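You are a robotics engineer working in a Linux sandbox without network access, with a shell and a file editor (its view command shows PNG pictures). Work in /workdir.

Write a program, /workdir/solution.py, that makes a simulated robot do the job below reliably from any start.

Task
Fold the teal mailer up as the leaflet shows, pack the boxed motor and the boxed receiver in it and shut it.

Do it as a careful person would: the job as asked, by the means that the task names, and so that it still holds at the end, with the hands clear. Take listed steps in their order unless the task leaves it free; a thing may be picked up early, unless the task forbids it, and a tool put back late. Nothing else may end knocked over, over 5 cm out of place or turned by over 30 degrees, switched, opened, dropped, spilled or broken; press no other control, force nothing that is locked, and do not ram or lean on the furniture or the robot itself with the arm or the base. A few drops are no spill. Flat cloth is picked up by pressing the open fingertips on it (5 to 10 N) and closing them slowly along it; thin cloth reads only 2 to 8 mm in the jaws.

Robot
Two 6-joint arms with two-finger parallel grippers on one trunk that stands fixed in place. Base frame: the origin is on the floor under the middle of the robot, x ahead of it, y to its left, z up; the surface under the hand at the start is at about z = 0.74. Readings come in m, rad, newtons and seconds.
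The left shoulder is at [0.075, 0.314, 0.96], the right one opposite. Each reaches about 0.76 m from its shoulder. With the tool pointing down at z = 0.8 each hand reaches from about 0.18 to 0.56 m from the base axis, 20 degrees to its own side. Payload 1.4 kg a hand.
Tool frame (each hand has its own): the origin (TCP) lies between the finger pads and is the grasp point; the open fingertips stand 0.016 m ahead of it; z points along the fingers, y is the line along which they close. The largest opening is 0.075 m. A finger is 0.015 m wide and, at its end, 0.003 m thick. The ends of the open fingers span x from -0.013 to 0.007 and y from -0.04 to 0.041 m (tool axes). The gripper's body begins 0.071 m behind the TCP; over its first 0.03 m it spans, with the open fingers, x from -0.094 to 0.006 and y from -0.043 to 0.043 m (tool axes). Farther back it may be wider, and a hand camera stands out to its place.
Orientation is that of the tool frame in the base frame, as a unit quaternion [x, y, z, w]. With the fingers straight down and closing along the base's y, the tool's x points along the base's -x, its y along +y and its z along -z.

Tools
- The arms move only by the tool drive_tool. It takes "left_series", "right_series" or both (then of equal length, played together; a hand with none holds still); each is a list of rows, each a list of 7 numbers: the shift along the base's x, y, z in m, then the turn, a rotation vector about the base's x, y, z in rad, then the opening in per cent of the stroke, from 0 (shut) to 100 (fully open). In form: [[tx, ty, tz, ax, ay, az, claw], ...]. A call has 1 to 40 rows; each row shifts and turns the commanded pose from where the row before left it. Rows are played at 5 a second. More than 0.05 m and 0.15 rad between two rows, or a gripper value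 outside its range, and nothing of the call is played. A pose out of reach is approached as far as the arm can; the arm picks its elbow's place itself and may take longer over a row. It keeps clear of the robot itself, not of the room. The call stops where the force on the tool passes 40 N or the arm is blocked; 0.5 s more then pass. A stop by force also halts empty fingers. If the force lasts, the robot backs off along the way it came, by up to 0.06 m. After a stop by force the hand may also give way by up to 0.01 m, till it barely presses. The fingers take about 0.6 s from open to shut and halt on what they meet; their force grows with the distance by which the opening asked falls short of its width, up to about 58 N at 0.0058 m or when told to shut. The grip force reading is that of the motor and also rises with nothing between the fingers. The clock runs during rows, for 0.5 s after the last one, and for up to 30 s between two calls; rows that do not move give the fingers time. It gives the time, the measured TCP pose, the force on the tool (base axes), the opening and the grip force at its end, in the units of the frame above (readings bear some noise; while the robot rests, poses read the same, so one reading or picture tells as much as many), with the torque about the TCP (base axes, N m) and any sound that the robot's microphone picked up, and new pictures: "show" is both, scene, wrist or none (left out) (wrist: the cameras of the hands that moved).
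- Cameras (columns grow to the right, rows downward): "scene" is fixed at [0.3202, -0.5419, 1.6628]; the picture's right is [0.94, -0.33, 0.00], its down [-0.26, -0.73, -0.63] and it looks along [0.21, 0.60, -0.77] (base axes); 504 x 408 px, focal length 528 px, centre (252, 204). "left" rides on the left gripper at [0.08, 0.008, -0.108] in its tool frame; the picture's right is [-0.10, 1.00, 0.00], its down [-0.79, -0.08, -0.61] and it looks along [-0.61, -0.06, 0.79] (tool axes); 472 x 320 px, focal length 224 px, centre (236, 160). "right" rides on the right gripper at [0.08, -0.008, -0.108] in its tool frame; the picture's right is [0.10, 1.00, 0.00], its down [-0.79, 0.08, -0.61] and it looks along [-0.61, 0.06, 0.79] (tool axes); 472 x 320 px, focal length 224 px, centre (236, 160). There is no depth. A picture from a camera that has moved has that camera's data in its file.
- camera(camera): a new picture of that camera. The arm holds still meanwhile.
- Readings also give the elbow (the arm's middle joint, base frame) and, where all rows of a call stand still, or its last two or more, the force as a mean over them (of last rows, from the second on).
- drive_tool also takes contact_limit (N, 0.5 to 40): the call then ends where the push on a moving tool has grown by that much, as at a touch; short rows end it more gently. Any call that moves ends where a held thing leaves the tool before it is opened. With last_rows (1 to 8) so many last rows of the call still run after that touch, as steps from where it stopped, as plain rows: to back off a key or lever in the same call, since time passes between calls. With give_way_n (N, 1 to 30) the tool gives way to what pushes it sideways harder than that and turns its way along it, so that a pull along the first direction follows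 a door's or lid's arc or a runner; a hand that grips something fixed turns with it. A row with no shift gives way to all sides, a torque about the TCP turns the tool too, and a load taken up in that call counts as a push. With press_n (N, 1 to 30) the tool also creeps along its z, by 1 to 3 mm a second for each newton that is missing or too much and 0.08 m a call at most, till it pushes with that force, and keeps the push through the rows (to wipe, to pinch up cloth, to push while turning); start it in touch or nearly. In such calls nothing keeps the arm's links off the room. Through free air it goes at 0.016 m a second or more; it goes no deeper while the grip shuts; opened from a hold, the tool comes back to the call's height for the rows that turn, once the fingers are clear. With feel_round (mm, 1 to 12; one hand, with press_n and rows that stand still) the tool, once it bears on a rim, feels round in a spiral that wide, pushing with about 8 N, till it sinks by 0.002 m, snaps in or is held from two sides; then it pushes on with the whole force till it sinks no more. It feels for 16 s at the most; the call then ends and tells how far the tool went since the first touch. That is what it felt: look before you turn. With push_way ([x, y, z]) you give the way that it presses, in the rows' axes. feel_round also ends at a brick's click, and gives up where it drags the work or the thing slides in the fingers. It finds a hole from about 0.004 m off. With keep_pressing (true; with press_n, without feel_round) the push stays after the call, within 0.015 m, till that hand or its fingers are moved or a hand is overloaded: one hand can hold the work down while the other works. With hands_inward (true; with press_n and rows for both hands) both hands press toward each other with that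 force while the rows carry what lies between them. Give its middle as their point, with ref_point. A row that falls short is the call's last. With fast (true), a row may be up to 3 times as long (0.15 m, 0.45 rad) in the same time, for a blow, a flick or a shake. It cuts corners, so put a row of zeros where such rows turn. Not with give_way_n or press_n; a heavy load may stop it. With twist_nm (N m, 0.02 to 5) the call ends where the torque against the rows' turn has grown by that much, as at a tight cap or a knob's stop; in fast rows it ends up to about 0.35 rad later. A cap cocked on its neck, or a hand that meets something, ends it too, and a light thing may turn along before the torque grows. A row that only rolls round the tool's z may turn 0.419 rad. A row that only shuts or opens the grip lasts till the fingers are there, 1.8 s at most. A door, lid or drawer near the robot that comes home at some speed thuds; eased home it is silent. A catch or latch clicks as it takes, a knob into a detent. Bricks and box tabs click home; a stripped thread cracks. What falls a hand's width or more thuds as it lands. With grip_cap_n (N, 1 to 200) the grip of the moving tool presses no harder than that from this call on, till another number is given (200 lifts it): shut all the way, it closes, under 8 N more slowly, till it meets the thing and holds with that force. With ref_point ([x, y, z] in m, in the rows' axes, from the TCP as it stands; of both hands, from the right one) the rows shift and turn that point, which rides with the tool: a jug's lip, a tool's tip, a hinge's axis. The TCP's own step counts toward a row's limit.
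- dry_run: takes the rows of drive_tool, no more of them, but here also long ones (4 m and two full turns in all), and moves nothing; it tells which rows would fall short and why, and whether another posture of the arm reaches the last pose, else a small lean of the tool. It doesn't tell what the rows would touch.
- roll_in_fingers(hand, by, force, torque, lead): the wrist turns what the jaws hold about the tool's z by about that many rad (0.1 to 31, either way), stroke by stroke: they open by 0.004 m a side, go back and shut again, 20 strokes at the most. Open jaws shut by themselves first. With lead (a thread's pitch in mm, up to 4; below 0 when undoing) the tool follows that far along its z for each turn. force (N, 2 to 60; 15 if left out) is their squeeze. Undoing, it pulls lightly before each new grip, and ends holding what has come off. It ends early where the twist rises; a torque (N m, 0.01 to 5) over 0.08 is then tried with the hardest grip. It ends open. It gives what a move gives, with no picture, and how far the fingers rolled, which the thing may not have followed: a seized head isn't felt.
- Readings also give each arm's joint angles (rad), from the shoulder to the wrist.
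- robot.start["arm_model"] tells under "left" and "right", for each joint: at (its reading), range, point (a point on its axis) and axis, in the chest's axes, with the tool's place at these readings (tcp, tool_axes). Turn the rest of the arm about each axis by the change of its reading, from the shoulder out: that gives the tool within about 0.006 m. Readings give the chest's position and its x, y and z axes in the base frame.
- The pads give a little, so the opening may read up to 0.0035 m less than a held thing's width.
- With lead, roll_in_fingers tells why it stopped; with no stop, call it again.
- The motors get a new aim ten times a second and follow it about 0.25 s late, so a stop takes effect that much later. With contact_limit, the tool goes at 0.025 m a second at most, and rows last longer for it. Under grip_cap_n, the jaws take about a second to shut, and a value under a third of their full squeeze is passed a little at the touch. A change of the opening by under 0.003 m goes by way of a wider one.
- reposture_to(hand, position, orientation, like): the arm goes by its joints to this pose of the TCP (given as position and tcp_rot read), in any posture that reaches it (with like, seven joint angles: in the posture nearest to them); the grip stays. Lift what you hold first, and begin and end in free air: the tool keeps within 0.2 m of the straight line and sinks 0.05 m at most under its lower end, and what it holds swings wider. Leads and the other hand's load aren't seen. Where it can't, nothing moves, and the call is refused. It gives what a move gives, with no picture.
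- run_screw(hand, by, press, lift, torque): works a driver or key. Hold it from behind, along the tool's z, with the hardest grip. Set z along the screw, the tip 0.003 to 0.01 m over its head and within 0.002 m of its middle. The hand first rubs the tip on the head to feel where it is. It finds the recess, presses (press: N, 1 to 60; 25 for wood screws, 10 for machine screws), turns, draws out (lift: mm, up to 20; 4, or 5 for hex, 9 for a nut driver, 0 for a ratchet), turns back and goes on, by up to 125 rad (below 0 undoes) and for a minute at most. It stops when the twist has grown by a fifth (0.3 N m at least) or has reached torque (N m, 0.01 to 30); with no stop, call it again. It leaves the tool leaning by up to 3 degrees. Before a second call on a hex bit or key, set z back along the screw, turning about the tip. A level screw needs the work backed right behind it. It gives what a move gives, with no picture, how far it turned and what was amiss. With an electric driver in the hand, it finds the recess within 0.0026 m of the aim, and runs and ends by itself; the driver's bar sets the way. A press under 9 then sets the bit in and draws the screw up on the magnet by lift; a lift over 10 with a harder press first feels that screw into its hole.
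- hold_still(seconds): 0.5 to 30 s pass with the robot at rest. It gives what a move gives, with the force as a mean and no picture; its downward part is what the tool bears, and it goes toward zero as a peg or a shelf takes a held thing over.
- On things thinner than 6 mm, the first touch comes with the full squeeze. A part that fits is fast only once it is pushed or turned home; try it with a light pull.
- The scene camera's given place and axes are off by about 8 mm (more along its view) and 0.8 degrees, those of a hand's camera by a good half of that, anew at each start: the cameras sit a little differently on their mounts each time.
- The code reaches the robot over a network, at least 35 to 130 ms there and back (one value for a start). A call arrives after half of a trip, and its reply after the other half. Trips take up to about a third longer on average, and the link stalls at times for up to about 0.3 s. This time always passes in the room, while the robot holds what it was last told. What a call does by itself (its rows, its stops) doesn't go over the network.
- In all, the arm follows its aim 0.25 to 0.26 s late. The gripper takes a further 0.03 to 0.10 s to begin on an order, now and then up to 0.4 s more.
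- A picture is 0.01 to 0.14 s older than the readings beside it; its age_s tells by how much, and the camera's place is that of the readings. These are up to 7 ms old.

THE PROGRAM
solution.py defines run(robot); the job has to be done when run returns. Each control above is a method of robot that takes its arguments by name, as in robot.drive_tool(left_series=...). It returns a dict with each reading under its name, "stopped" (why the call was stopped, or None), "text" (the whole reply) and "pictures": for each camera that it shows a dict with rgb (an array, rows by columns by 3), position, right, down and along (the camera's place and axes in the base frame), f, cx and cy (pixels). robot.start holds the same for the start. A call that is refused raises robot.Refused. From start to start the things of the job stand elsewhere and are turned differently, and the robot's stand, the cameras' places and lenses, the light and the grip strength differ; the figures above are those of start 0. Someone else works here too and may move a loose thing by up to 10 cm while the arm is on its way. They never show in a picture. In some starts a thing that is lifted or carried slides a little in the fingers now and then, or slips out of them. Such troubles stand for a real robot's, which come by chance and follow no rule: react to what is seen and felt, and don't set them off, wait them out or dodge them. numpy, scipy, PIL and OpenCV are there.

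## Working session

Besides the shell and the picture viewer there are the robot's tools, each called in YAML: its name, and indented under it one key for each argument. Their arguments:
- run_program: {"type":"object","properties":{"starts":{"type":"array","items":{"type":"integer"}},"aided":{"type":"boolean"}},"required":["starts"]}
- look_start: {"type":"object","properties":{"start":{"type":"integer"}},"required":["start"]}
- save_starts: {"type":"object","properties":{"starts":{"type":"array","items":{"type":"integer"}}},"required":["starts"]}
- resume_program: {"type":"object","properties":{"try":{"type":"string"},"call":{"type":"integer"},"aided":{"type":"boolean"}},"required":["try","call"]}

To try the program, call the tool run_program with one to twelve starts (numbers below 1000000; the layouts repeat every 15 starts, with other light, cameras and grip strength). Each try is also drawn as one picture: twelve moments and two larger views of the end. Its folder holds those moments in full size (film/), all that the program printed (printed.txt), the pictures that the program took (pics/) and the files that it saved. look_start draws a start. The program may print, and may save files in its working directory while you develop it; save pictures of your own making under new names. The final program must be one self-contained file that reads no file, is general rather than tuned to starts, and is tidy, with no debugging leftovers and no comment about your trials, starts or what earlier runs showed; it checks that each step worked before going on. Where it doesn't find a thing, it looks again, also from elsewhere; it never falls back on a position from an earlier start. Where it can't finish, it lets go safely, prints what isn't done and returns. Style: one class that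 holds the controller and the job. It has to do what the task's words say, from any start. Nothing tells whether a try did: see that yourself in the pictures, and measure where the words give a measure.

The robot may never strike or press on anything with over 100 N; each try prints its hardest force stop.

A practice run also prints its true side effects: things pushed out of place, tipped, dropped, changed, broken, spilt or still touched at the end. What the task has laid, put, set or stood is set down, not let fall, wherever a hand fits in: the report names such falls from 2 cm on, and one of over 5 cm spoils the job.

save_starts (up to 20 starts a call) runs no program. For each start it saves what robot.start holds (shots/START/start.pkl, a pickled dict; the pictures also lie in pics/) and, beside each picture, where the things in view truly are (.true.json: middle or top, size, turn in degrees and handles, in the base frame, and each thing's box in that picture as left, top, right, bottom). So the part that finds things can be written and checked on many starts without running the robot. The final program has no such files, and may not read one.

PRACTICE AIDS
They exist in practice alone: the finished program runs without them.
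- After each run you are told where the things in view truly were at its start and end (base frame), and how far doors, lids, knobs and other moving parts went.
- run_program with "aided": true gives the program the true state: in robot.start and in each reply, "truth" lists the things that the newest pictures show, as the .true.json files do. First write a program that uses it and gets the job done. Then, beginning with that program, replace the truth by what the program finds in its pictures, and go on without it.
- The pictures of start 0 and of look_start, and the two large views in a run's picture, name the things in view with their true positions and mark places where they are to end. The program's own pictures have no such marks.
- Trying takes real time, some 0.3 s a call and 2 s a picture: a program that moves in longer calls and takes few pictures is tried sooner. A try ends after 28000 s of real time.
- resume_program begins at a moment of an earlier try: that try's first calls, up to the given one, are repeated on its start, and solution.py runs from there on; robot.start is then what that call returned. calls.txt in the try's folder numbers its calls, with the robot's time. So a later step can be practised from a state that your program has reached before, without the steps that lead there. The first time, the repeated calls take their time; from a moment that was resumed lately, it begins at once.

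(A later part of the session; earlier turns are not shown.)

```bash
cd /workdir/src; cat 4_lay.py 4_boxes.py
```

```text
    # ---- Laying things out ----

    def find_blank(self):
        views = self.survey(0)
        self.state[:3] = 450, 0, 0
        self.state = self.search(views, self.state, 280, range(0, 360, 6))
        self.log('found', self.state[:2], np.degrees(self.state[2]))  #D

    def map_mat(self, views):
        """Find how far the bare mat goes, and choose where on it the mailer is to be folded."""
        votes = 0
        for view in views:
            near, farther = (cv2.dilate(self.silhouette(view, self.state), np.ones((size, size))) for size in (13, 35))
            red, _, blue = np.moveaxis(view.rgb, 2, 0)
            warmth, seen = (red - blue) / (red + blue + 10), (near == 0) & (view.hidden == 0)
            if (seen & (farther > 0)).sum() > 200:
                usual = np.median(warmth[seen & (farther > 0)])
                votes = votes + usual * self.from_above(view, np.where(warmth < .45 * usual, 1, -1) * seen, (500, 0), 500, 5, 0)
        foreign = np.uint8((votes > 0) & (np.arange(201) > 86)[:, None])
        foreign = cv2.morphologyEx(cv2.morphologyEx(foreign, cv2.MORPH_CLOSE, np.ones((3, 3))), cv2.MORPH_OPEN, np.ones((13, 13)))
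        self.room_map = 5 * cv2.distanceTransform(1 - foreign, cv2.DIST_L2, 5)
        outline = np.c_[self.edge_points, np.zeros(len(self.edge_points))]
        self.target = next(((x, 0) for x in range(405, 350, -5) if self.room(carry(self.square_frame((x, 0)), outline)).min() > 12), (350, 0))
        self.log('target', self.target, 'room', self.room(np.array([[450, 0], [530, 230], [530, -230]])))  #D
        cv2.imwrite('room.png', np.uint8(np.dstack([foreign * 255, np.clip(votes * 300 + 128, 0, 255), np.clip(self.room_map, 0, 255)]))[::-1, ::-1])  #D

    def room(self, points):
        """How far points on the mat are from its far and side ends and from the leaflet."""
        return self.sample(self.room_map, (points[:, 1::-1] + (500, 0)) / 5)

    def next_stroke(self, state):
        """The frame about the blank's middle, and where the next stroke is to take it: x, y and yaw."""
        now = np.r_[carry(self.mailer(state), BLANK_MIDDLE)[:2], state[2]]
        final = carry(self.square_frame(self.target), BLANK_MIDDLE)[:2]
        swing = wrap(-np.pi / 2 - state[2], 2 * np.pi)
        if abs(swing) > .45:
            places = final - np.outer(np.arange(0, 61, 5), (1, 0))
            final = places[np.argmax(np.minimum(self.room(places), 228))]
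            cramped = self.room(now[None])[0] < 215 and np.linalg.norm(now[:2] - final) > 25
            swing = 0 if cramped else np.clip(swing, -1.05, 1.05)
        return now, np.r_[final, now[2] + swing]

    def state_about(self, middle):
        return np.r_[carry(self.mailer(middle), -BLANK_MIDDLE)[:2], middle[2], self.state[3:]]

    def merit(self, name, spots):
        """By how much a box at each spot would be in the way of the blank, the hands or other things (0 or below)."""
        local = carry(np.linalg.inv(self.square_frame(self.target)), np.c_[spots, np.full(len(spots), TABLE)])
        gaps = [np.linalg.norm(np.maximum(np.abs(local[:, :2] - (0, y)) - half, 0), axis=1) - 30 for y, half in HAND_ZONES]
        gaps += [np.linalg.norm(spots - place[:2], axis=1) - 100 for other, place in self.boxes.items() if other != name]
        outline, state = np.c_[self.edge_points, np.zeros(len(self.edge_points))][::3], self.state
        for _ in range(6 if self.angle('back') < 30 else 0):
            for middle in np.linspace(*self.next_stroke(state), 8):
                state = self.state_about(middle)
                gaps.append(2 * np.linalg.norm(spots[:, None] - carry(self.mailer(state), outline)[:, :2], axis=2).min(1) - 90)
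        return np.minimum(np.min(gaps, axis=0), 0)

    def drag_blank(self):
        """Slide the flat blank under both hands' fingertips until it lies square at the target."""
        def stroke(side, share, height, push=(0, 0, 0)):
            place = spin(side * Z * (end[2] - start[2]) * (share - .5)) @ (62, 0, height)
            return self.at(side, place, attitude(28, 65, 5), push=push, origin=self.square_frame(start + (end - start) * share))

        def pressed(side, share, drag):
            point = stroke(side, share, CARD, (0, 0, -4))
            way = stroke(side, share + .01, CARD).pose[:3, 3] - point.pose[:3, 3]
            point.push = point.push + drag * way / (np.linalg.norm(way) + .01)
            return point

        for _ in range(10):
            start, end = self.next_stroke(self.state)
            if abs(end[2] - start[2]) < .05 and np.linalg.norm(end[:2] - start[:2]) < 9:
                return
            self.move({side: [stroke(side, 0, 45), stroke(side, 0, 12)] for side in HANDS})
            self.move({side: [stroke(side, 0, CARD), pressed(side, 0, 0)] for side in HANDS}, 4)
            self.move({side: [pressed(side, share, 2.5) for share in np.linspace(0, 1, 9)] for side in HANDS}, 8)
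            self.move({side: [stroke(side, 1, CARD), stroke(side, 1, 15)] for side in HANDS}, 6)
            origin = self.square_frame(end)
            self.move({side: [self.at(side, (100, -70, 90), attitude(15, 40, 20), origin=origin)] for side in HANDS})
            self.state = self.state_about(end)
            self.look(RIGHT, LEFT, shift=15)
        raise Failed('the blank does not follow the fingertips')

    # ---- Finding the boxes ----

    @staticmethod
    def box_colour(view, name):
        """An image that rises by about 1 from the surroundings to the box."""
        red, green, blue = np.moveaxis(view.rgb, 2, 0)
        if name == 'motor':
            orange = np.log((red + 15) ** 2 / (green + 15) / (blue + 15))
            return np.clip(2 * orange - 1.3, 0, 3) * np.clip((green - blue) / (green + blue + 20) / .05 + .5, 0, 1)
        return np.log(np.minimum(red, blue) + 20) / .25

    def box_scores(self, view, name, colour, places, slack):
        """How well a box at each x, y and yaw matches a view: 1 if its outline and its top show clearly."""
        half = np.array(BOXES[name]) / 2
        normals = np.repeat([X, Y, -X, -Y], 7, 0)
        rim = (normals + cross(Z, normals) * np.tile(np.linspace(-.85, .85, 7), 4)[:, None]) * half
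        top = np.array([(x, y, 0) for x in np.linspace(-.6, .6, 7) for y in np.linspace(-.5, .5, 5)]) * half
        axes = Rotation.from_rotvec(places[:, 2:] * Z).as_matrix().transpose(0, 2, 1)
        middles = np.c_[places[:, :2], np.full(len(places), TABLE + 2 * half[2])][:, None]
        rim, normals, top = rim @ axes + middles, normals @ axes, top @ axes + middles
        sight = rim - self.camera_of(view)[:3, 3]
        if name == 'motor':
            rim[..., 2] -= 2 * half[2] * (np.sum(sight * normals, 2) < 0)
        step = normals * (slack + 1.2 * np.linalg.norm(sight, axis=2, keepdims=True) / view.focal)
        inner, outer, top = (self.sample(colour, self.project(view, points), np.nan) for points in (rim - step, rim + step, top))
        sides = np.nan_to_num(np.clip(inner - outer, -1, 1)).reshape(-1, 4, 7).mean(2)
        if name == 'motor':
            top = top - np.median(np.nan_to_num(outer), 1)[:, None]
        else:
            top = 2 * (np.median(np.nan_to_num(inner), 1)[:, None] - top)
        top = np.clip(1.6 * np.nan_to_num(np.clip(top, -1, 1)).mean(1), 0, 1)
        return .5 * sides.mean(1) + .25 * np.sort(sides, 1)[:, :2].mean(1) + .25 * top

    def spot_box(self, view, name, middle, half):
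        """The likeliest places of a box within `half` mm of a point, best first, with their scores."""
        colour, cell = self.box_colour(view, name), 4
        plan = np.uint8(self.from_above(view, 10 * colour, middle, half + 40, cell, BOXES[name][2]))
        seen = self.from_above(view, 1 - view.hidden, middle, half + 40, cell, BOXES[name][2])
        odd = np.float32(plan) - cv2.medianBlur(plan, 25)
        odd = cv2.GaussianBlur(np.minimum(np.maximum(odd, -odd / 3), 15) * seen, (0, 0), 3.5)[10:-10, 10:-10]
        peaks = np.argwhere((odd == cv2.dilate(odd, np.ones((9, 9)))) & (odd > 2))
        colour[view.hidden > 0] = np.nan
        found = []
        for peak in sorted(peaks, key=lambda peak: -odd[tuple(peak)])[:40]:
            place = np.r_[middle[:2] + peak * cell - half, 0]
            for step, turns in ((5, range(0, 180, 15)), (1.5, range(-9, 10, 3)), (.5, range(-3, 4))):
                trials = place + np.stack(np.meshgrid(*[step * np.arange(-3, 4)] * 2, np.radians(turns)), -1).reshape(-1, 3)
                scores = self.box_scores(view, name, colour, trials, .8 + step / 2)
                place = trials[scores > scores.max() - .01].mean(0) if step < 1 else trials[np.argmax(scores)]
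                if scores.max() < .2:
                    break
            found.append((scores.max(), place))
        return sorted(found, key=lambda pair: -pair[0])

    def note_box(self, name, views, middle, half, least):
        """Keep the best place at which the views show a box, if it shows clearly enough."""
        found = [pair for view in views for pair in self.spot_box(view, name, middle, half)]
        score, place = max(found, key=lambda pair: pair[0], default=(0, None))
        self.log_box(name, views, score, place)  #D
        if score > least:
            self.boxes[name] = place
        return score > least

    def survey(self, number):
        """Views of the whole mat from one of the lookouts."""
        place, angles = LOOKOUTS[number % len(LOOKOUTS)]
        origin = self.square_frame((0, 0))
        self.move({side: [self.at(side, place, attitude(*angles), STROKE, origin=origin)] for side in HANDS})
        return [self.take(side) for side in (0, RIGHT, LEFT)]

    def find_box(self, name, views=None):
        """Look for a box all over the mat."""
        for number in range(2 * len(LOOKOUTS)):
            views = views or self.survey(number)
            if self.note_box(name, views, (470, 0), 520, .75 if number < len(LOOKOUTS) else .55):
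                return
            views = None
        raise Failed(f'the {name} is nowhere to be seen')

    # ---- Handling the boxes ----

    def box_grip(self, grip, place, rise=0, opening=0, down=0, back=0):
        """A waypoint with the fingertips about a box, or above it."""
        origin = self.mailer(np.r_[place[:2], place[2] + grip.quarter * np.pi / 2])
        return self.at(grip.side, (back + 4 * np.sin(np.radians(grip.skew)), 0, GRIP_HEIGHT + rise), attitude(0, 0, 90, grip.skew),
                       opening, -down * Z, origin)

    def strain(self, grip, place):
        """How awkward a grip is for its arm; infinite if it is out of reach or touches the mailer."""
        arm = self.arms[grip.side]
        try:
            joints = np.array([self.joints_for(arm, self.box_grip(grip, place, rise).pose, USUAL_POSTURE) for rise in (0, 90)])
        except Failed:
            return np.inf
        hand = carry(self.box_grip(grip, place).pose, np.vstack(self.hand_shape(STROKE)))
        local = carry(np.linalg.inv(self.mailer()), hand)
        crowded = self.angle('back') > 30 and (np.abs(local[:, :2] - (0, 25)) < (92, 88)).all(1).any()
        if crowded or (joints < EASY_JOINTS[0]).any() or (joints > EASY_JOINTS[1]).any():
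            return np.inf
        return np.sum((2 * (joints[0] - EASY_JOINTS.mean(0)) / np.ptp(EASY_JOINTS, axis=0)) ** 2)

    def box_grips(self, name, place, for_packing=False):
        """The ways to take hold of a box, easiest first."""
        side = RIGHT if place[1] < 0 else LEFT
        quarters = (0, 2) if for_packing and name == 'receiver' else range(4)
        grips = [SimpleNamespace(side=side, quarter=quarter, skew=skew) for quarter in quarters
                 for skew in ((-10, -20, -30) if for_packing else (0, -10, -20, -30, -40))]
        for grip in grips:
            grip.width = BOXES[name][1 - grip.quarter % 2]
            grip.cost = self.strain(grip, place) + abs(grip.skew + 10) / 40 + grip.width / 20
        return sorted((grip for grip in grips if grip.cost < np.inf), key=lambda grip: grip.cost)

    def approach_box(self, name):
        """Bring the nearer hand over a box, searching for the box anew if it is gone."""
        for _ in range(4):
            place = self.boxes[name]
            grips = self.box_grips(name, place)
            if not grips:
                raise Failed(f'the {name} is out of reach')
            self.move({grips[0].side: [self.box_grip(grips[0], place, 110, STROKE, back=5 - grips[0].skew)]})
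            if self.note_box(name, [self.take(grips[0].side)], place, 120, .65):
                return
            self.find_box(name)
        raise Failed(f'the {name} is not where it was seen')

    def pick_box(self, name, grip):
        """Lift a box off the table. Tells whether the hand holds it."""
        side, seen = grip.side, self.boxes[name]
        self.move({side: [self.box_grip(grip, seen, rise, STROKE) for rise in (90, 50)]})
        if not self.note_box(name, [self.take(side)], seen, 40, .6):
            return False
        place = self.boxes[name]
        place[2] = seen[2] + wrap(place[2] - seen[2], np.pi / 2 if name == 'motor' else np.pi)
        if np.linalg.norm((place - seen) * (1, 1, 60)) > 22:
            return False
        self.move({side: [self.box_grip(grip, place, rise, STROKE) for rise in (25, 0)]}, 8)
        if self.tip(side)[2] < GRIP_HEIGHT + 6:
            self.move({side: [self.box_grip(grip, place)] * 7}, grip_cap_n=BOX_SQUEEZE)
        if self.holds(grip):
            self.move({side: [self.box_grip(grip, place, 30)]}, 8)
        if not self.holds(grip):
            self.withdraw(side)
            return False
        return True

    def holds(self, grip):
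        return abs(self.arms[grip.side].width - grip.width + 1) < 5

    def withdraw(self, side, opening=STROKE):
        """Open the fingers and lift them straight up."""
        self.move({side: [self.here(side, opening=opening)] * 4}, grip_cap_n=200)
        self.move({side: [self.here(side, 25 * Z)]}, 8)
        self.move({side: [self.here(side, 80 * Z)]})

    def set_box(self, grip, place, level=0):
        """Lower a held box until it rests, and let go. Tells whether it was held until then."""
        for rise, down, pace in ((12, 0, 10), (0, 3, 3)):
            if self.holds(grip):
                self.move({grip.side: [self.box_grip(grip, place, level + rise), self.box_grip(grip, place, level + rise, down=down)]}, pace)
        held = self.holds(grip)
        self.withdraw(grip.side, grip.width + 5 if held else 0)
        return held

    def parking(self, name):
        """A grip on a box, and a place out of the way from which it can be packed."""
        place = self.boxes[name]
        grips = self.box_grips(name, place)
        outward = 1 if place[1] > 0 else -1
        spots = np.array([(x, outward * y) for x in range(440, 640, 10) for y in range(170, 400, 10)], float)
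        costs = (np.linalg.norm(spots - (self.target[0] + 100, outward * 290), axis=1)
                 - 12 * self.merit(name, spots) + 12 * np.maximum(38 - self.room(spots), 0))
        for spot in spots[np.argsort(costs)[:20]]:
            for yaw in sorted(range(0, 360, 15), key=lambda yaw: abs(wrap(yaw + 15 * outward, 180))):
                goal = np.r_[spot, np.radians(yaw)]
                for grip in grips:
                    if (abs(wrap(goal[2] - place[2], 2 * np.pi)) < 2 and self.strain(grip, goal) < np.inf
                            and self.box_grips(name, goal, for_packing=True)):
                        return grip, goal
        raise Failed(f'there is no place to put the {name} aside')

    def park_box(self, name):
        grip, goal = self.parking(name)
        self.log('park', name, vars(grip), self.boxes[name], goal)  #D
        if self.pick_box(name, grip):
            self.move({grip.side: [self.box_grip(grip, goal, 30)]}, 20)
            if self.set_box(grip, goal):
                self.boxes[name] = goal

    def clear_mat(self):
        """Put aside the boxes that lie in the way of the blank or of the hands."""
        for name in BOXES:
            enough = -6
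            for _ in range(7):
                self.approach_box(name)
                if self.merit(name, self.boxes[name][None, :2])[0] > enough:
                    break
                self.park_box(name)
                enough = min(enough, self.merit(name, self.parking(name)[1][None, :2])[0] - 20)
            else:
                raise Failed(f'the {name} could not be put aside')

    def pack_box(self, name, slot):
        """Set a box down in the mailer's right or left half."""
        for _ in range(7):
            self.approach_box(name)
            grips = self.box_grips(name, self.boxes[name], for_packing=True)
            if not grips:
                self.park_box(name)
                continue
            grip, side = grips[0], grips[0].side
            self.log('pack', name, vars(grip))  #D
            if not self.pick_box(name, grip):
                continue
            grip.quarter = 0

            def inside(x):
                return np.r_[carry(self.mailer(), (x, 1, 0))[:2], self.state[2]]

            self.move({side: [self.box_grip(grip, inside(side * 190), 85)]}, 20)
            if self.holds(grip):
                self.look(-side)
                self.move({side: [self.box_grip(grip, inside(slot * 34), 85)]}, 20)
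            self.set_box(grip, inside(slot * 34), CARD)
            self.move({side: [self.at(side, (side * slot * 34 - 25, 0, 115), attitude(0, 0, 90), STROKE)]})
            packed = self.note_box(name, [self.take(side)], inside(slot * 34), 40, .55)
            self.stand_by(side)
            if packed:
                return
            self.find_box(name)
        raise Failed(f'the {name} is not in the mailer')
```

```bash
cd /workdir/src; cat 5_tools.py 6_walls.py
```

```text
    # ---- Handling card ----

    def lie(self, side, name, degrees=None):
        """Where a panel's flat coordinates lie for the right hand, at its own or another angle."""
        panel = name if name in BLANK else (name, side)
        state = self.state.copy()
        if degrees is not None:
            state[2 + PANELS.index(panel)] = np.radians(degrees)
        mirror = np.diag([side, 1., 1, 1])
        return mirror @ np.linalg.inv(self.mailer()) @ self.panel_frames(state)[0][PANELS.index(panel)] @ mirror

    @staticmethod
    def ahead(axes, way, finger=None):
        """How far the end of the shut fingers, or of one finger, reaches along `way` from its middle."""
        return np.abs(way @ axes) @ (6, 2.5 if finger is None else 1.25, 0)

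    def against(self, side, name, point, axes, push=(0, 0, 0), gap=0):
        """A waypoint with the shut fingertips behind a point of a panel and the fingers just touching
        its outer face or its edge; `push` is in the panel's axes."""
        panel = self.lie(side, name)
        local = FINGER_EDGES @ (panel[:3, :3].T @ axes).T + (*point, 0)
        behind = self.panel_at(local[:, :2]) == 1 + PANELS.index(name if name in BLANK else (name, RIGHT))
        return self.at(side, carry(panel, (*point, -gap - local[behind, 2].max())), axes, push=panel[:3, :3] @ push)

    def hold(self, side, place, axes, force=15):
        """Pin the card to the table with shut fingers."""
        x, y, z = place
        z += self.ahead(axes, Z)
        self.move({side: [self.at(side, (x, y, z) - axes[:, 2] * 45, axes), self.at(side, (x, y, z + 6), axes)]})
        self.move({side: [self.at(side, (x, y, z), axes), self.at(side, (x, y, z), axes, push=-force * Z)]}, 4)

    def let_go(self, side, back=15):
        self.move({side: [self.here(side), self.here(side, 6 * Z),
                          self.here(side, -back * self.arms[side].goal[:3, 2])]}, 12)

    def pry(self, side, name, edge, outward, axes, degrees, force, opening=60):
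        """Lift a flat panel by the friction of one fingertip on its edge."""
        lower = axes[:, 1] * -np.sign(axes[2, 1]) * (opening / 2 + 1.25)
        offset = outward * self.ahead(axes, outward, 1) + Z * self.ahead(axes, Z, 1) - lower

        def go(pace, *steps):
            path = []
            for angle, gap, rise, inward, up in steps:
                panel = self.lie(side, name, angle)
                path.append(self.at(side, carry(panel, edge) + offset + gap * outward + rise * Z, axes, opening,
                                    panel[:3, :3] @ (up * Z - inward * outward)))
            self.move({side: path}, pace)

        go(35, (0, 12, 35, 0, 0), (0, 7, 6, 0, 0))
        self.look(side)
        go(4, (0, 7, 0, 0, 0), (0, 7, 0, 0, -4))
        go(3, (0, 0, 0, 2.5, -4), (0, 0, 0, force + 2.5, -3.5))
        go(3, (0, 0, 0, force, -1), (0, 0, 0, force, 0),
           *[(angle, 0, 0, force, force * .4) for angle in np.linspace(0, degrees, 5)[1:]])
        self.log(self.peek(side))  #D
        go(6, (degrees * .6, 0, 0, force / 2, 0), (degrees / 2, 0, 0, 0, 0), (degrees / 2, 20, 0, 0, 0))

    def note(self, side, name, degrees, doubt=8):
        self.expect(name if name in BLANK else (name, side), degrees, doubt)

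    def pinch(self, side, name, degrees, point, axes, opening=0, back=0, **options):
        """A waypoint with the fingers about a panel that stands at this angle; `axes` are given for the flat panel."""
        panel = self.lie(side, name, degrees)
        return self.at(side, carry(panel, (*point, CARD / 2) - back * axes[:, 2]), panel[:3, :3] @ axes, opening, **options)

    def shifted(self, side, point, shift):
        """A waypoint shifted along the mailer's axes, without its push."""
        shift = self.mailer()[:3, :3] @ (np.array(shift) * (side, 1, 1))
        return SimpleNamespace(pose=frame(place=shift) @ point.pose, opening=point.opening, push=np.zeros(3))
    # ---- Front and back walls, and their ears ----

    def tipped(self, y, degrees):
        """The mailer's frame when it is tipped about a line on the table; above 0 its lid rises."""
        return self.mailer() @ hinge(X, Y * y, np.radians(degrees))

    def tip_up(self, side, x, degrees):
        """Tip the mailer's front up by pressing the leaning back wall down. Gives the way back."""
        def presser(share, gap=0):
            place = carry(self.lie(side, 'back', self.angle('back') - share * degrees), (x, 90, CARD + 3 + gap))
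            return self.at(side, place, attitude(14, 45, 85))

        self.move({side: [presser(0, 40), presser(0, 8)]})
        self.move({side: [presser(share) for share in np.linspace(0, 1, 6)]}, 6)
        return [presser(.5), presser(0, 5), presser(0, 40)]

    def start_back_wall(self):
        """Pry up an ear of the back wall, and lift the wall by it."""
        axes = attitude(48, 90, 0, 5)
        above = axes[:, 1] * np.sign(axes[2, 1]) * 13

        def scoop(x, z, push=0):
            return self.at(RIGHT, (x, 72, z) + above, axes, 24, -push * X)

        def grip(degrees, opening, back=0):
            self.expect('back', degrees, 5)
            place = carry(self.lie(RIGHT, 'back ear', 42), (97, 72, CARD / 2))
            tool = turn(X, degrees) @ axes
            return self.at(RIGHT, place - back * tool[:, 2], tool, opening)

        self.hold(LEFT, (10, 20, CARD), attitude(35, 70, 10), 16)
        self.pry(RIGHT, 'back ear', (119, 68, 0), X, attitude(8, 90, 0, -18), 48, 5)
        self.note(RIGHT, 'back ear', 11)
        self.move({RIGHT: [self.at(RIGHT, (160, 72, 45), axes, 24)]})
        self.look(RIGHT)
        self.let_go(LEFT, 30)
        self.hold(LEFT, (-30, 15, CARD), attitude(48, 0, 90), 18)
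        self.move({RIGHT: [scoop(140, 22), scoop(126, 4)]})
        self.move({RIGHT: [scoop(102, 3, 1.5)]}, 4)
        self.move({RIGHT: [grip(0, 10), grip(0, 0)]}, 3)
        self.move({RIGHT: [grip(degrees, 0) for degrees in (10, 20, 30, 40)]}, 5)
        self.move({RIGHT: [grip(20, 0), grip(20, 20), grip(20, 20, 45)]}, 6)
        self.note(RIGHT, 'back ear', 21)
        self.expect('back', 15, 6)
        self.look(RIGHT)

    def raise_back_wall(self):
        def poker(degrees, force, gap=0):
            angles = [np.interp(degrees, (15, 60, 90, 120), column)
                      for column in zip((55, 70, 0), (55, 85, 0), (52, 95, 0), (50, 100, 15))]
            self.expect('back', degrees, 8)
            self.expect('lid', force * 7, 4)
            return self.against(RIGHT, 'tuck', (np.interp(degrees, (50, 100), (54, 40)), 198), attitude(*angles),
                                force * np.array([0, -.3, 1]), gap)

        under = poker(self.angle('back'), 0, 5)
        self.move({RIGHT: [self.shifted(RIGHT, under, (80, -40, 60)), self.shifted(RIGHT, under, (30, -3, 12))]})
        self.move({RIGHT: [under]}, 6)
        self.move({RIGHT: [poker(degrees, 1.5) for degrees in range(20, 116, 10)]}, 10)
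        self.log('poked', self.peek(RIGHT))  #D
        self.move({RIGHT: [poker(*step) for step in [(100, 1.2), (85, .8), (70, .4), (60, 0)]]}, 15)
        self.move({RIGHT: [self.shifted(RIGHT, poker(60, 0), (45, 0, 35)),
                           self.at(RIGHT, (150, 50, 200), attitude(40, 80, 10)),
                           self.at(RIGHT, (190, -20, 130), attitude(35, 70, 20))]})
        self.expect('back', 50, 10)
        self.expect('lid', 8, 5)
        self.let_go(LEFT, 40)
        self.move({LEFT: [self.at(LEFT, (60, 10, 110), attitude(25, 55, 60))]})
        self.look(RIGHT, LEFT)

    def raise_front_wall(self, most=112):
        rest, axes = self.angle('back'), attitude(90, 0, 90, -15)

        def grip(tip, slope, opening=0, back=0, down=0):
            return self.pinch(RIGHT, 'front', slope - tip, (35, -80), axes, opening, back,
                              origin=self.tipped(44.5, -tip), push=turn(X, tip) @ Z * -down)

        tip = rest - 3
        release = self.tip_up(LEFT, 50, tip)
        self.move({RIGHT: [grip(tip, tip, 50, 70)]})
        self.log('tipped', self.peek(RIGHT, 0))  #D
        self.move({RIGHT: [grip(tip, tip, 50), grip(tip, tip, 25), grip(tip, tip)]}, 8)
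        self.move({LEFT: release + [self.at(LEFT, (140, 40, 130), attitude(25, 70, 45))]}, 20)
        self.log('pinched', self.arms[RIGHT].width, self.peek(LEFT))  #D
        self.move({RIGHT: [grip(tip * (1 - share), tip + (62 - tip) * min(1, 2 * share), down=3) for share in (.25, .5, .75, 1)]}, 8)
        self.log('down', self.peek(LEFT))  #D
        self.move({RIGHT: [grip(0, slope, down=6) for slope in np.linspace(70, most, 5)]}, 8)
        self.log('most', self.peek(LEFT))  #D
        self.move({RIGHT: [grip(0, 90, down=3), grip(0, 70, down=1), grip(0, 58), grip(0, 58, 30), grip(0, 58, 30, 60)]}, 12)
        self.expect('front', most / 2, 8)
        self.look(RIGHT, LEFT, shift=8)

    def crease_front_wall(self):
        """Fold the front wall as far as it goes and hold it there, so that it springs back to near upright."""
        def poker(degrees, force=0, gap=0):
            self.expect('front', degrees, 8)
            return self.against(RIGHT, 'front', (48, -88), attitude(32, 25, 75, -12), force * Z, gap)

        behind = poker(self.angle('front'), gap=6)
        self.move({LEFT: [self.at(LEFT, (75, 15, 100), attitude(35, 75, 45))]})
        self.hold(LEFT, (30, 25, CARD), attitude(35, 75, 45), 18)
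        self.move({RIGHT: [self.shifted(RIGHT, behind, (15, -20, 40)), behind]}, 15)
        self.move({RIGHT: [poker(degrees, 3) for degrees in range(75, 126, 12)] + [poker(135, 4)]}, 6)
        self.wait(12)
        self.move({RIGHT: [poker(degrees, (degrees - 75) / 25) for degrees in range(120, 74, -15)]
                   + [poker(72, gap=6), self.shifted(RIGHT, poker(72, gap=6), (15, -15, 50))]}, 10)
        self.expect('front', 80, 8)
        self.let_go(LEFT, 80)
        self.look(RIGHT, LEFT, shift=8)

    def fold_ear(self, side, wall):
        """Fold an ear nearly flat and hold it there, so that it springs back to square."""
        name, rest = wall + ' ear', self.angle(wall)
        point, first, last = {'front': ((108, -66), (40, 92, -25, -8), (40, 92, -25, -8)),
                              'back': ((109, 72), (55, 102, -5, -21), (55, 90, -15, -25))}[wall]
        start = self.angle((name, side))

        def poker(degrees, force=0, gap=0):
            self.note(side, name, degrees)
            self.expect(wall, rest + (wall == 'back') * force * 6 * np.cos(np.radians(degrees)), 3)
            axes = attitude(*np.add(first, np.clip(degrees / 45, 0, 1) * np.subtract(last, first)))
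            return self.against(side, name, point, axes, force * Z, gap)

        behind = poker(start, gap=5)
        self.move({side: [self.shifted(side, behind, (60, -10, 50)), self.shifted(side, behind, (32, 0, 6))]})
        self.move({side: [behind]}, 6)
        self.move({side: [poker(degrees, 1.8) for degrees in np.linspace(start + 8, 152, 12)]}, 6)
        self.log(name, self.peek(side))  #D
        self.wait(10)
        self.move({side: [poker(130, 1.1), poker(108, .5), poker(90), poker(82, gap=6)]}, 10)
        self.move({side: [self.shifted(side, poker(82, gap=6), (45, -5, 30))]})
        self.note(side, name, 88)
        self.look(side)

    def pin(self, side, tipped=0):
        """Hold the mailer's floor down for the other hand, after bringing it back from being tipped."""
        def finger(degrees, height, shift=(0, 0, 0), lean=.33, force=0):
            place = carry(np.linalg.inv(self.mailer()) @ self.tipped(44.5, -degrees), (20, 2, height))
            return self.at(side, place + shift, turn(X, -lean * degrees) @ attitude(14, 60, 0), push=-force * Z)

        self.move({side: [finger(tipped, 9, (12, .6 * tipped - 8, 75), 0), finger(tipped, 17)]})
        self.move({side: [finger(degrees, 8) for degrees in np.linspace(tipped, 0, 4)[:4 if tipped else 1]]
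                   + [finger(0, 4.5), finger(0, 4.5, force=16)]}, 6)

    def stand_by(self, side):
        self.move({side: [self.at(side, (190, -20, 130), attitude(30, 70, 20))]})

    def fold_ears(self, side):
        self.stand_by(side)
        self.hold_front_wall(-side)
        for wall in ('front', 'back'):
            self.fold_ear(side, wall)
        self.release(-side, -44.5, 8)

    def hold_front_wall(self, side, degrees=89):
        """Take the front wall between the fingers, stand it upright and press it down on the table."""
        def grip(degrees, opening=0, back=0, down=0):
            self.expect('front', degrees, 3)
            return self.pinch(side, 'front', degrees, (38, -80), attitude(90, 0, 90, -40), opening, back, push=-down * Z)

        rest = self.angle('front')
        self.move({side: [grip(rest, 30, 80), grip(rest, 30, 40)]})
        self.move({side: [grip(rest, 30), grip(rest, 12), grip(rest, 0), grip(rest, 0)]}, 10)
        self.move({side: [grip(degrees, down=3), grip(degrees, down=12)]}, 5)
```

```bash
cd /workdir/src; cat 7_sides.py 8_lid.py 8_run.py 9_tail.py
```

```text
    # ---- Side walls ----

    def note_strip(self, side, *degrees):
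        for name, value in zip(('outer', 'top', 'inner'), degrees):
            self.note(side, name, value, 8 if name == 'outer' else 4)

    def lift_strip(self, side):
        """Get the fingertips under a side strip while the mailer is tipped, and crease its outer wall."""
        def poker(degrees, force=0, gap=0):
            self.note_strip(side, degrees, force * 3, force * 2)
            return self.against(side, 'inner', (185, -8), attitude(50, 90, 0, -20), force * Z, gap)

        under = self.at(side, (187, -10, 9), attitude(50, 90, 0, -20))
        self.move({side: [self.shifted(side, under, (70, 0, 90)), self.shifted(side, under, (60, 0, 30))]})
        self.move({-side: [self.at(-side, (40, 50, 140), attitude(14, 45, 70))]})
        release = self.tip_up(-side, 28, self.angle('back') - 5)
        self.move({side: [self.shifted(side, under, (30, 0, 3)), under]}, 12)
        self.log('under', self.peek(side))  #D
        self.move({-side: release + [self.at(-side, (35, 65, 125), attitude(14, 60, 50))]}, 15)
        self.pin(-side, self.angle('back'))
        self.log('pinned', self.peek(-side))  #D
        self.move({side: [poker(degrees, 1.4) for degrees in range(20, 91, 10)]}, 8)
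        self.log('raised', self.peek(-side))  #D
        self.move({side: [poker(70, .7), poker(48), poker(40, gap=10)]}, 14)
        self.move({side: [self.shifted(side, poker(40, gap=10), (45, 0, 15))]})
        self.note_strip(side, 41, 1, 1)
        self.look(side, -side, shift=8)

    def wrap_strip(self, side):
        """Lead the strip over the ears with one finger, then squeeze its tab into the slot."""
        def finger(angles, normal=0, push=(0, 0, 0), gap=0, opening=58):
            self.note_strip(side, *angles)
            opening = min(opening, .7 * sum(angles))
            panel = self.lie(side, 'inner')
            tilt = np.interp(sum(angles), (90, 135, 160, 195, 220, 240), (48, 50, 40, 31, 18, 4))
            axes = attitude(tilt, 90, 0, np.interp(sum(angles), (100, 200), (-20, -32)))
            place = carry(panel, (188, -8, -gap - self.ahead(axes, panel[:3, 2], 1)))
            return self.at(side, place + turn(Y, tilt) @ X * opening / 2, axes, opening, panel[:3, 2] * normal + push)

        def jaws(opening, height=21, outside=86, down=0):
            return self.at(side, (outside - max(opening, 10) / 2, 2, height), attitude(-1, 90, 0, -32), opening, -down * Z)

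        start = finger([self.angle((name, side)) for name in ('outer', 'top', 'inner')], gap=5)
        self.move({side: [self.shifted(side, start, (35, 0, -5))]})
        self.move({side: [start]}, 10)
        for group in [[((60, 3, 2), 1), ((75, 4, 3), 1.3), ((89, 6, 5), 1.6), ((90, 16, 12), 2.6),
                       ((90, 35, 11), 2.2), ((90, 55, 9), 1.8, -.5 * X), ((90, 75, 10), 1.5, -X)],
                      [((89, 92, 18), 1.8, -X), ((88, 92, 40), 2), ((88, 90, 60), 2)]]:
            self.move({side: [finger(*step) for step in group]}, 5)
            self.log(group[-1][0], self.peek(-side))  #D
        self.move({side: [finger((88, 90, 60), 2, opening=opening) for opening in (50, 42, 36)]}, 5)
        self.move({side: [jaws(28), jaws(28), jaws(22), jaws(22), jaws(16), jaws(16)]}, 5)
        self.clicked = False
        for opening in (12.3, 11.4, 10.7, 10, 9.3, 8.5):
            self.move({side: [jaws(opening + 4, 27)] * 2 + [jaws(opening, 27)] * 2 + [jaws(opening, 23, down=3), jaws(opening, 17, down=4)]
                       + [jaws(opening + 4, 17, down=4)] * 4}, 3)
            self.log(opening, self.peek(-side))  #D
            if self.clicked:
                break
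        self.move({side: [jaws(30, outside=95)] * 3}, 5)
        self.log('open', self.peek(-side))  #D
        self.move({side: [jaws(30, 90, 95)]}, 12)
        self.note_strip(side, 89, 82, 97)

    def press_wall(self, side):
        """Press a side wall's top level, so that its tab goes home and its creases take a set."""
        def presser(height, force=0):
            return self.at(side, (77, 0, height + 3), attitude(0, 90, 0, -32), push=-force * Z)

        self.move({side: [presser(85), presser(85), presser(68)]}, 15)
        self.move({side: [presser(61), presser(61, 12)]}, 3)
        self.log('pressed', self.peek(-side))  #D
        self.wait(8)
        self.move({side: [presser(61), presser(90)]}, 8)
        self.log('free', self.peek(-side))  #D
        self.note_strip(side, 89, 87, 92)

    def lean_lid(self, side):
        """Bend the lid back, out of the hands' way."""
        def finger(degrees, force=0, gap=0):
            self.expect('lid', degrees, 6)
            panel = self.lie(side, 'tuck')
            return self.at(side, carry(panel, (48, 203, CARD + 3 + gap)), attitude(48, 45, 40), push=-force * panel[:3, 2])

        rest = self.angle('lid')
        self.move({side: [finger(rest, gap=45), finger(rest, gap=8)]})
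        self.move({side: [finger(degrees, 1.3) for degrees in np.linspace(rest - 8, -42, 5)]}, 10)
        self.log('leant', self.peek(side))  #D
        self.wait(6)
        self.move({side: [finger(-25, .5), finger(-10), finger(-10, gap=45)]}, 15)
        self.expect('lid', -20, 8)

    def hold_back_wall(self, side):
        """Take the back wall by an ear, stand it upright and press the ear down on the floor."""
        def grip(degrees, opening=0, back=0, down=0):
            self.expect('back', degrees, 3)
            return self.pinch(side, 'back ear', 90, (105, 73), axes, opening, back, push=-down * Z)

        rest = self.angle('back')
        self.expect('back', 90, 3)
        axes = self.lie(side, 'back ear', 90)[:3, :3].T @ attitude(2, 90, 0, -47)
        self.move({side: [grip(rest, 30, 90), grip(rest, 30, 45)]})
        self.move({side: [grip(rest, 30), grip(rest, 12), grip(rest, 0), grip(rest, 0)]}, 10)
        self.move({side: [grip(degrees, down=5) for degrees in np.linspace(rest, 91, 5)] + [grip(91, down=18)]}, 6)
        self.note(side, 'back ear', 90, 4)

    def clamp(self, side):
        """Hold the mailer by the top of a finished side wall."""
        def jaws(height, opening, down=0):
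            return self.at(side, (79.7, -6 - (height - 46) * 1.2, height), attitude(1.5, 90, 0, -52), opening, -down * Z)

        self.move({side: [jaws(100, 34), jaws(70, 34), jaws(46, 34)]}, 20)
        self.move({side: [jaws(46, 16), jaws(46, 4), jaws(46, 4), jaws(46, 4, 8)]})

    def release(self, side, crease=0, degrees=0):
        """Let go of a wall, after easing it back about its crease so that it does not snap."""
        arm, origin = self.arms[side], self.mailer()
        pose = origin @ hinge(X, Y * crease, np.radians(degrees)) @ np.linalg.inv(origin) @ self.true_pose(arm, arm.joints)
        self.move({side: [SimpleNamespace(pose=pose, opening=arm.opening, push=-down * Z) for down in (3, 1)]}, 3)
        self.log('eased', self.peek(-side))  #D
        self.move({side: [self.here(side, opening=opening) for opening in (8, 8, 12, 12, 18, 18)]})
        self.log('opened', self.peek(-side))  #D
        self.move({side: [self.here(side, 40 * Z - 35 * pose[:3, 2])]}, 15)
        self.log('out', self.peek(-side))  #D
    def carry_mailer(self, side, target):
        """Slide the held mailer until it lies square at the target."""
        arm, start, end = self.arms[side], self.mailer(), self.square_frame(target)
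        held = np.linalg.inv(start) @ self.true_pose(arm, arm.joints)
        self.move({side: [SimpleNamespace(pose=origin @ held, opening=arm.opening, push=-Z) for origin in (start, end)]}, 6)
        self.state[:3] = *target, -np.pi / 2


    # ---- Lid ----

    def fold_wing(self, side):
        """Fold a wing nearly flat and hold it there, until it springs back no farther than square."""
        def poker(degrees, force=0, gap=0):
            self.note(side, 'wing', degrees)
            self.expect('lid', lid + force * 3 * np.cos(np.radians(degrees)), 3)
            return self.against(side, 'wing', (109, 153), attitude(55, 85, 0, -20), force * Z, gap)

        for deeper in (3, 1.5, 5, 9):
            start, lid = self.angle(('wing', side)), self.angle('lid')
            behind = poker(start, gap=6)
            self.move({side: [self.shifted(side, behind, (50, -10, 35)), self.shifted(side, behind, (30, 0, 6))]})
            self.move({side: [behind]}, 6)
            self.move({side: [poker(degrees, 1.6, -deeper * degrees / 158) for degrees in np.linspace(start + 8, 158, 12)]}, 6)
            self.log('wing', deeper, self.peek(side, -side))  #D
            self.wait(10)
            self.move({side: [poker(135, 1), poker(112, .5), poker(92), poker(80, gap=8)]}, 10)
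            self.move({side: [self.shifted(side, poker(80, gap=8), (45, -5, 30))]})
            self.note(side, 'wing', 88)
            self.look(side)
            if self.angle(('wing', side)) > 87:
                return
        raise Failed('a wing does not stay folded')

    def closing(self):
        """How many degrees forward of upright the lid stands."""
        return self.angle('lid') + self.angle('back') - 90

    def set_lid(self, closing, tuck):
        """Expect the lid this many degrees forward of upright, and the tuck flap at its angle."""
        self.expect('lid', closing + 90 - self.angle('back'), 6)
        self.expect('tuck', tuck, 8)

    def fold_tuck(self, side):
        """Crease the tuck flap while the other hand holds the front wall, then bring the lid forward by it."""
        def about(opening, x=48, y=214):
            return self.at(side, carry(self.lie(side, 'tuck'), (x, y, CARD / 2)), attitude(4, 0, 90, -34), opening)

        def grip(closing, tuck, opening=0, back=0, down=7):
            self.set_lid(closing, tuck)
            return self.pinch(side, 'tuck', tuck, (48, 214), attitude(-90, 0, 90, -34), opening, back, push=-down * Z)

        self.move({side: [about(50, 150, 220), about(50, 95, 225)]})
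        self.move({side: [about(opening) for opening in (50, 25, 25, 14, 14, 0, 0, 0)]}, 8)
        self.log('tuck pinched', self.arms[side].width, self.peek(-side))  #D
        self.move({side: [grip(-20, degrees, down=3) for degrees in (27, 40, 52, 65)]}, 6)
        self.log('tuck folded', self.peek(-side))  #D
        self.release(-side)
        self.stand_by(-side)
        self.move({side: [grip(-20, 65, down=5), grip(-20, 86, down=5)]}, 6)
        self.log('tuck most', self.peek(-side))  #D
        self.wait(6)
        self.move({side: [grip(-5, 66), grip(10, 53), grip(24, 43, down=5)]}, 6)
        self.log('lid forward', self.peek(-side))  #D
        self.wait(8)
        self.move({side: [grip(14, 48, down=2), grip(8, 50, down=0), grip(8, 50, 12, down=0), grip(8, 50, 30, down=0)]}, 6)
        self.move({side: [grip(8, 50, 30, 50, 0)]}, 15)

    def back_up(self, side):
        """Stand the fingers behind the back wall, so that the mailer cannot slide away."""
        stop = self.against(side, 'back', (0, 86), attitude(54, 90, 0), gap=-3)
        self.move({side: [self.shifted(side, stop, (130, 0, 70)), self.shifted(side, stop, (70, 30, 45)),
                          self.shifted(side, stop, (0, 18, 0))]})
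        self.move({side: [stop]}, 4)
        return [self.shifted(side, stop, (0, 18, 0)), self.shifted(side, stop, (110, 20, 70))]

    def close_lid(self, side):
        """Lead the tuck flap into the box with one finger, and press the lid down with the other."""
        def on_tuck(closing, tuck, tilt, force=0, lift=0):
            self.set_lid(closing, tuck)
            axes, flap = attitude(tilt, 0, 90, -33), self.lie(side, 'tuck')
            front = carry(flap, (0, 227, -self.ahead(axes, flap[:3, 2], 1)))
            return self.at(side, front + turn(X, tilt) @ Y * 24.7 + lift * Z, axes, 47, force * (flap[:3, 2] - .3 * Z))

        def on_lid(closing, tilt, opening, down):
            self.set_lid(closing, 80)
            axes, lid = attitude(tilt, 0, 90, -33), self.lie(side, 'lid')
            behind = carry(lid, (0, 152, -self.ahead(axes, lid[:3, 2], 1)))
            return self.at(side, behind - turn(X, tilt) @ Y * (opening / 2 + 1.25), axes, opening, -down * Z)

        start = self.closing(), self.angle('tuck')
        self.move({side: [self.shifted(side, on_tuck(*start, 14), (40, 0, 40)), on_tuck(*start, 14, lift=12)]}, 25)
        self.move({side: [on_tuck(*start, 14, .3), on_tuck(max(30, start[0] + 8), 66, 14, 1.2)]}, 5)
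        self.log('A', self.peek(side))  #D
        self.move({side: [on_tuck(42, 82, 16, 1.8), on_tuck(50, 97, 19, 2.4)]}, 5)
        self.log('B', self.peek(side))  #D
        self.move({side: [on_tuck(58, 97, 20, 2.5), on_tuck(67, 93, 20, 2.5)]}, 4)
        self.log('C', self.peek(side))  #D
        self.move({side: [on_lid(71, 17, 47, 5)]}, 3)
        self.log('D', self.peek(side))  #D
        self.move({side: [on_lid(74, 13, 56, 6), on_lid(76, 8, 62, 7)]}, 3)
        self.log('D2', self.peek(side))  #D
        self.steer(side, [on_lid(closing, 3, 66, 8) for closing in (82, 88, 92)], 4)
        self.log('E', self.peek(side))  #D
        self.wait(10)
        self.log('E2', self.peek(side))  #D
        self.move({side: [self.here(side), self.here(side, 25 * Z)]}, 6)
        self.log('F', self.peek(side))  #D
        self.move({side: [self.here(side, 90 * Z)]})

    def square_up(self):
        """Squeeze the front and back walls upright; their ears stick in the side walls and keep them so."""
        def pads(front, back, force=0, gap=0):
            self.expect('front', front, 3)
            self.expect('back', back, 3)
            return {RIGHT: self.against(RIGHT, 'front', (-20, -90), attitude(50, 25, 75, -12), force * Z, gap),
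                    LEFT: self.against(LEFT, 'back', (17, 94), attitude(50, 90, 0, 5), force * Z, gap)}

        def go(pace, *steps):
            self.move({side: [step[side] for step in steps] for side in HANDS}, pace)

        front, back, lid = (self.angle(name) for name in ('front', 'back', 'lid'))
        near = pads(front, back, gap=12)
        above = {RIGHT: self.shifted(RIGHT, near[RIGHT], (30, 5, 60)), LEFT: self.shifted(LEFT, near[LEFT], (60, 5, 70))}
        go(35, above, near)
        go(3, pads(front, back, gap=4), pads(front, back, .5), pads(92, 92, 6.5))
        self.log('squeezed', self.peek(RIGHT, LEFT))  #D
        self.wait(15)
        go(3, pads(90, 90, 3), pads(90, 90), pads(90, 88, gap=18))
        go(35, above)
        self.set_lid(90, 85)

    # ---- The job ----

    def require(self, done, what):
        if not done:
            raise Failed(what)

    def inspect(self, shift=8):
        self.move({side: [self.at(side, (190, -20, 130), attitude(30, 70, 20))] for side in HANDS})
        self.look(RIGHT, LEFT, shift=shift)

    def lay_out(self):
        self.find_blank()
        self.calibrate(FIRST_VIEWS)
        self.mark('cal1')  #D
        views = self.survey(1)
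        self.map_mat(views + self.survey(2))
        for name in BOXES:
            self.find_box(name, views)
        self.clear_mat()
        self.mark('cleared')  #D
        self.drag_blank()
        self.calibrate(CLOSE_VIEWS)

    def raise_walls(self):
        self.start_back_wall()
        self.require(self.angle('back') > 8, 'the back wall did not lift')
        self.raise_back_wall()
        self.require(self.angle('back') > 40, 'the back wall is not up')
        self.mark('back')  #D
        self.raise_front_wall()
        self.require(self.angle('front') > 40, 'the front wall is not up')
        self.crease_front_wall()
        self.require(self.angle('front') > 76, 'the front wall is not upright')

    def fold_all_ears(self):
        for side in HANDS:
            self.fold_ears(side)
        self.inspect()
        self.require(all(self.angle((name, side)) > 78 for name in ('front ear', 'back ear') for side in HANDS), 'an ear is not in')

    def lift_strips(self):
        for side in HANDS:
            self.lift_strip(side)
            self.let_go(-side, 110)
            self.require(self.angle(('outer', side)) > 25, 'a side wall is not up')
        self.inspect()

    def close_right(self):
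        self.hold_back_wall(LEFT)
        self.look(RIGHT, shift=6)
        self.lean_lid(RIGHT)
        self.stand_by(RIGHT)
        self.look(RIGHT)
        self.wrap_strip(RIGHT)
        self.look(RIGHT)
        self.press_wall(RIGHT)
        self.stand_by(RIGHT)
        self.release(LEFT, 44.5, -10)
        self.expect('back', 79, 5)
        self.inspect()
        self.require(self.clicked, 'the right tab did not click')

    def close_left(self):
        self.clamp(RIGHT)
        self.look(LEFT)
        self.wrap_strip(LEFT)
        self.look(LEFT)
        self.press_wall(LEFT)
        self.stand_by(LEFT)
        self.carry_mailer(RIGHT, (410, 0))
        self.release(RIGHT)
        self.inspect()
        self.require(self.clicked, 'the left tab did not click')

    def pack(self):
        slot = LEFT if self.boxes['motor'][1] > self.boxes['receiver'][1] else RIGHT
        self.pack_box('motor', slot)
        self.inspect()
        self.pack_box('receiver', -slot)
        self.inspect()

    def fold_flaps(self):
        self.hold_front_wall(LEFT, self.angle('front'))
        self.look(RIGHT)
        self.fold_wing(RIGHT)
        self.stand_by(RIGHT)
        self.release(LEFT)
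        self.inspect()
        self.hold_front_wall(RIGHT, self.angle('front'))
        self.look(LEFT)
        self.fold_wing(LEFT)
        self.fold_tuck(LEFT)
        self.inspect()

    def shut(self):
        back = self.back_up(LEFT)
        self.look(RIGHT, shift=3)
        self.close_lid(RIGHT)
        self.move({LEFT: back})
        self.inspect()
        self.require(self.closing() > 75, 'the lid did not stay shut')

    def finish(self):
        self.square_up()
        self.inspect()

    def run(self, first=0):
        steps = [self.lay_out, self.raise_walls, self.fold_all_ears, self.lift_strips, self.close_right, self.close_left,
                 self.pack, self.fold_flaps, self.shut, self.finish]
        for number, step in list(enumerate(steps))[first:]:
            try:
                step()
            except Failed as reason:
                print('Not done:', reason)
                self.log('FAILED', step.__name__, reason, getattr(MailerJob, 'unreach', '') if 'reach' in str(reason) else '')  #D
                return
            self.mark(f's{number + 1}')  #D
        self.log('END', self.peek(RIGHT, LEFT, 0))  #D

def run(robot):
    MailerJob(robot).run()
```

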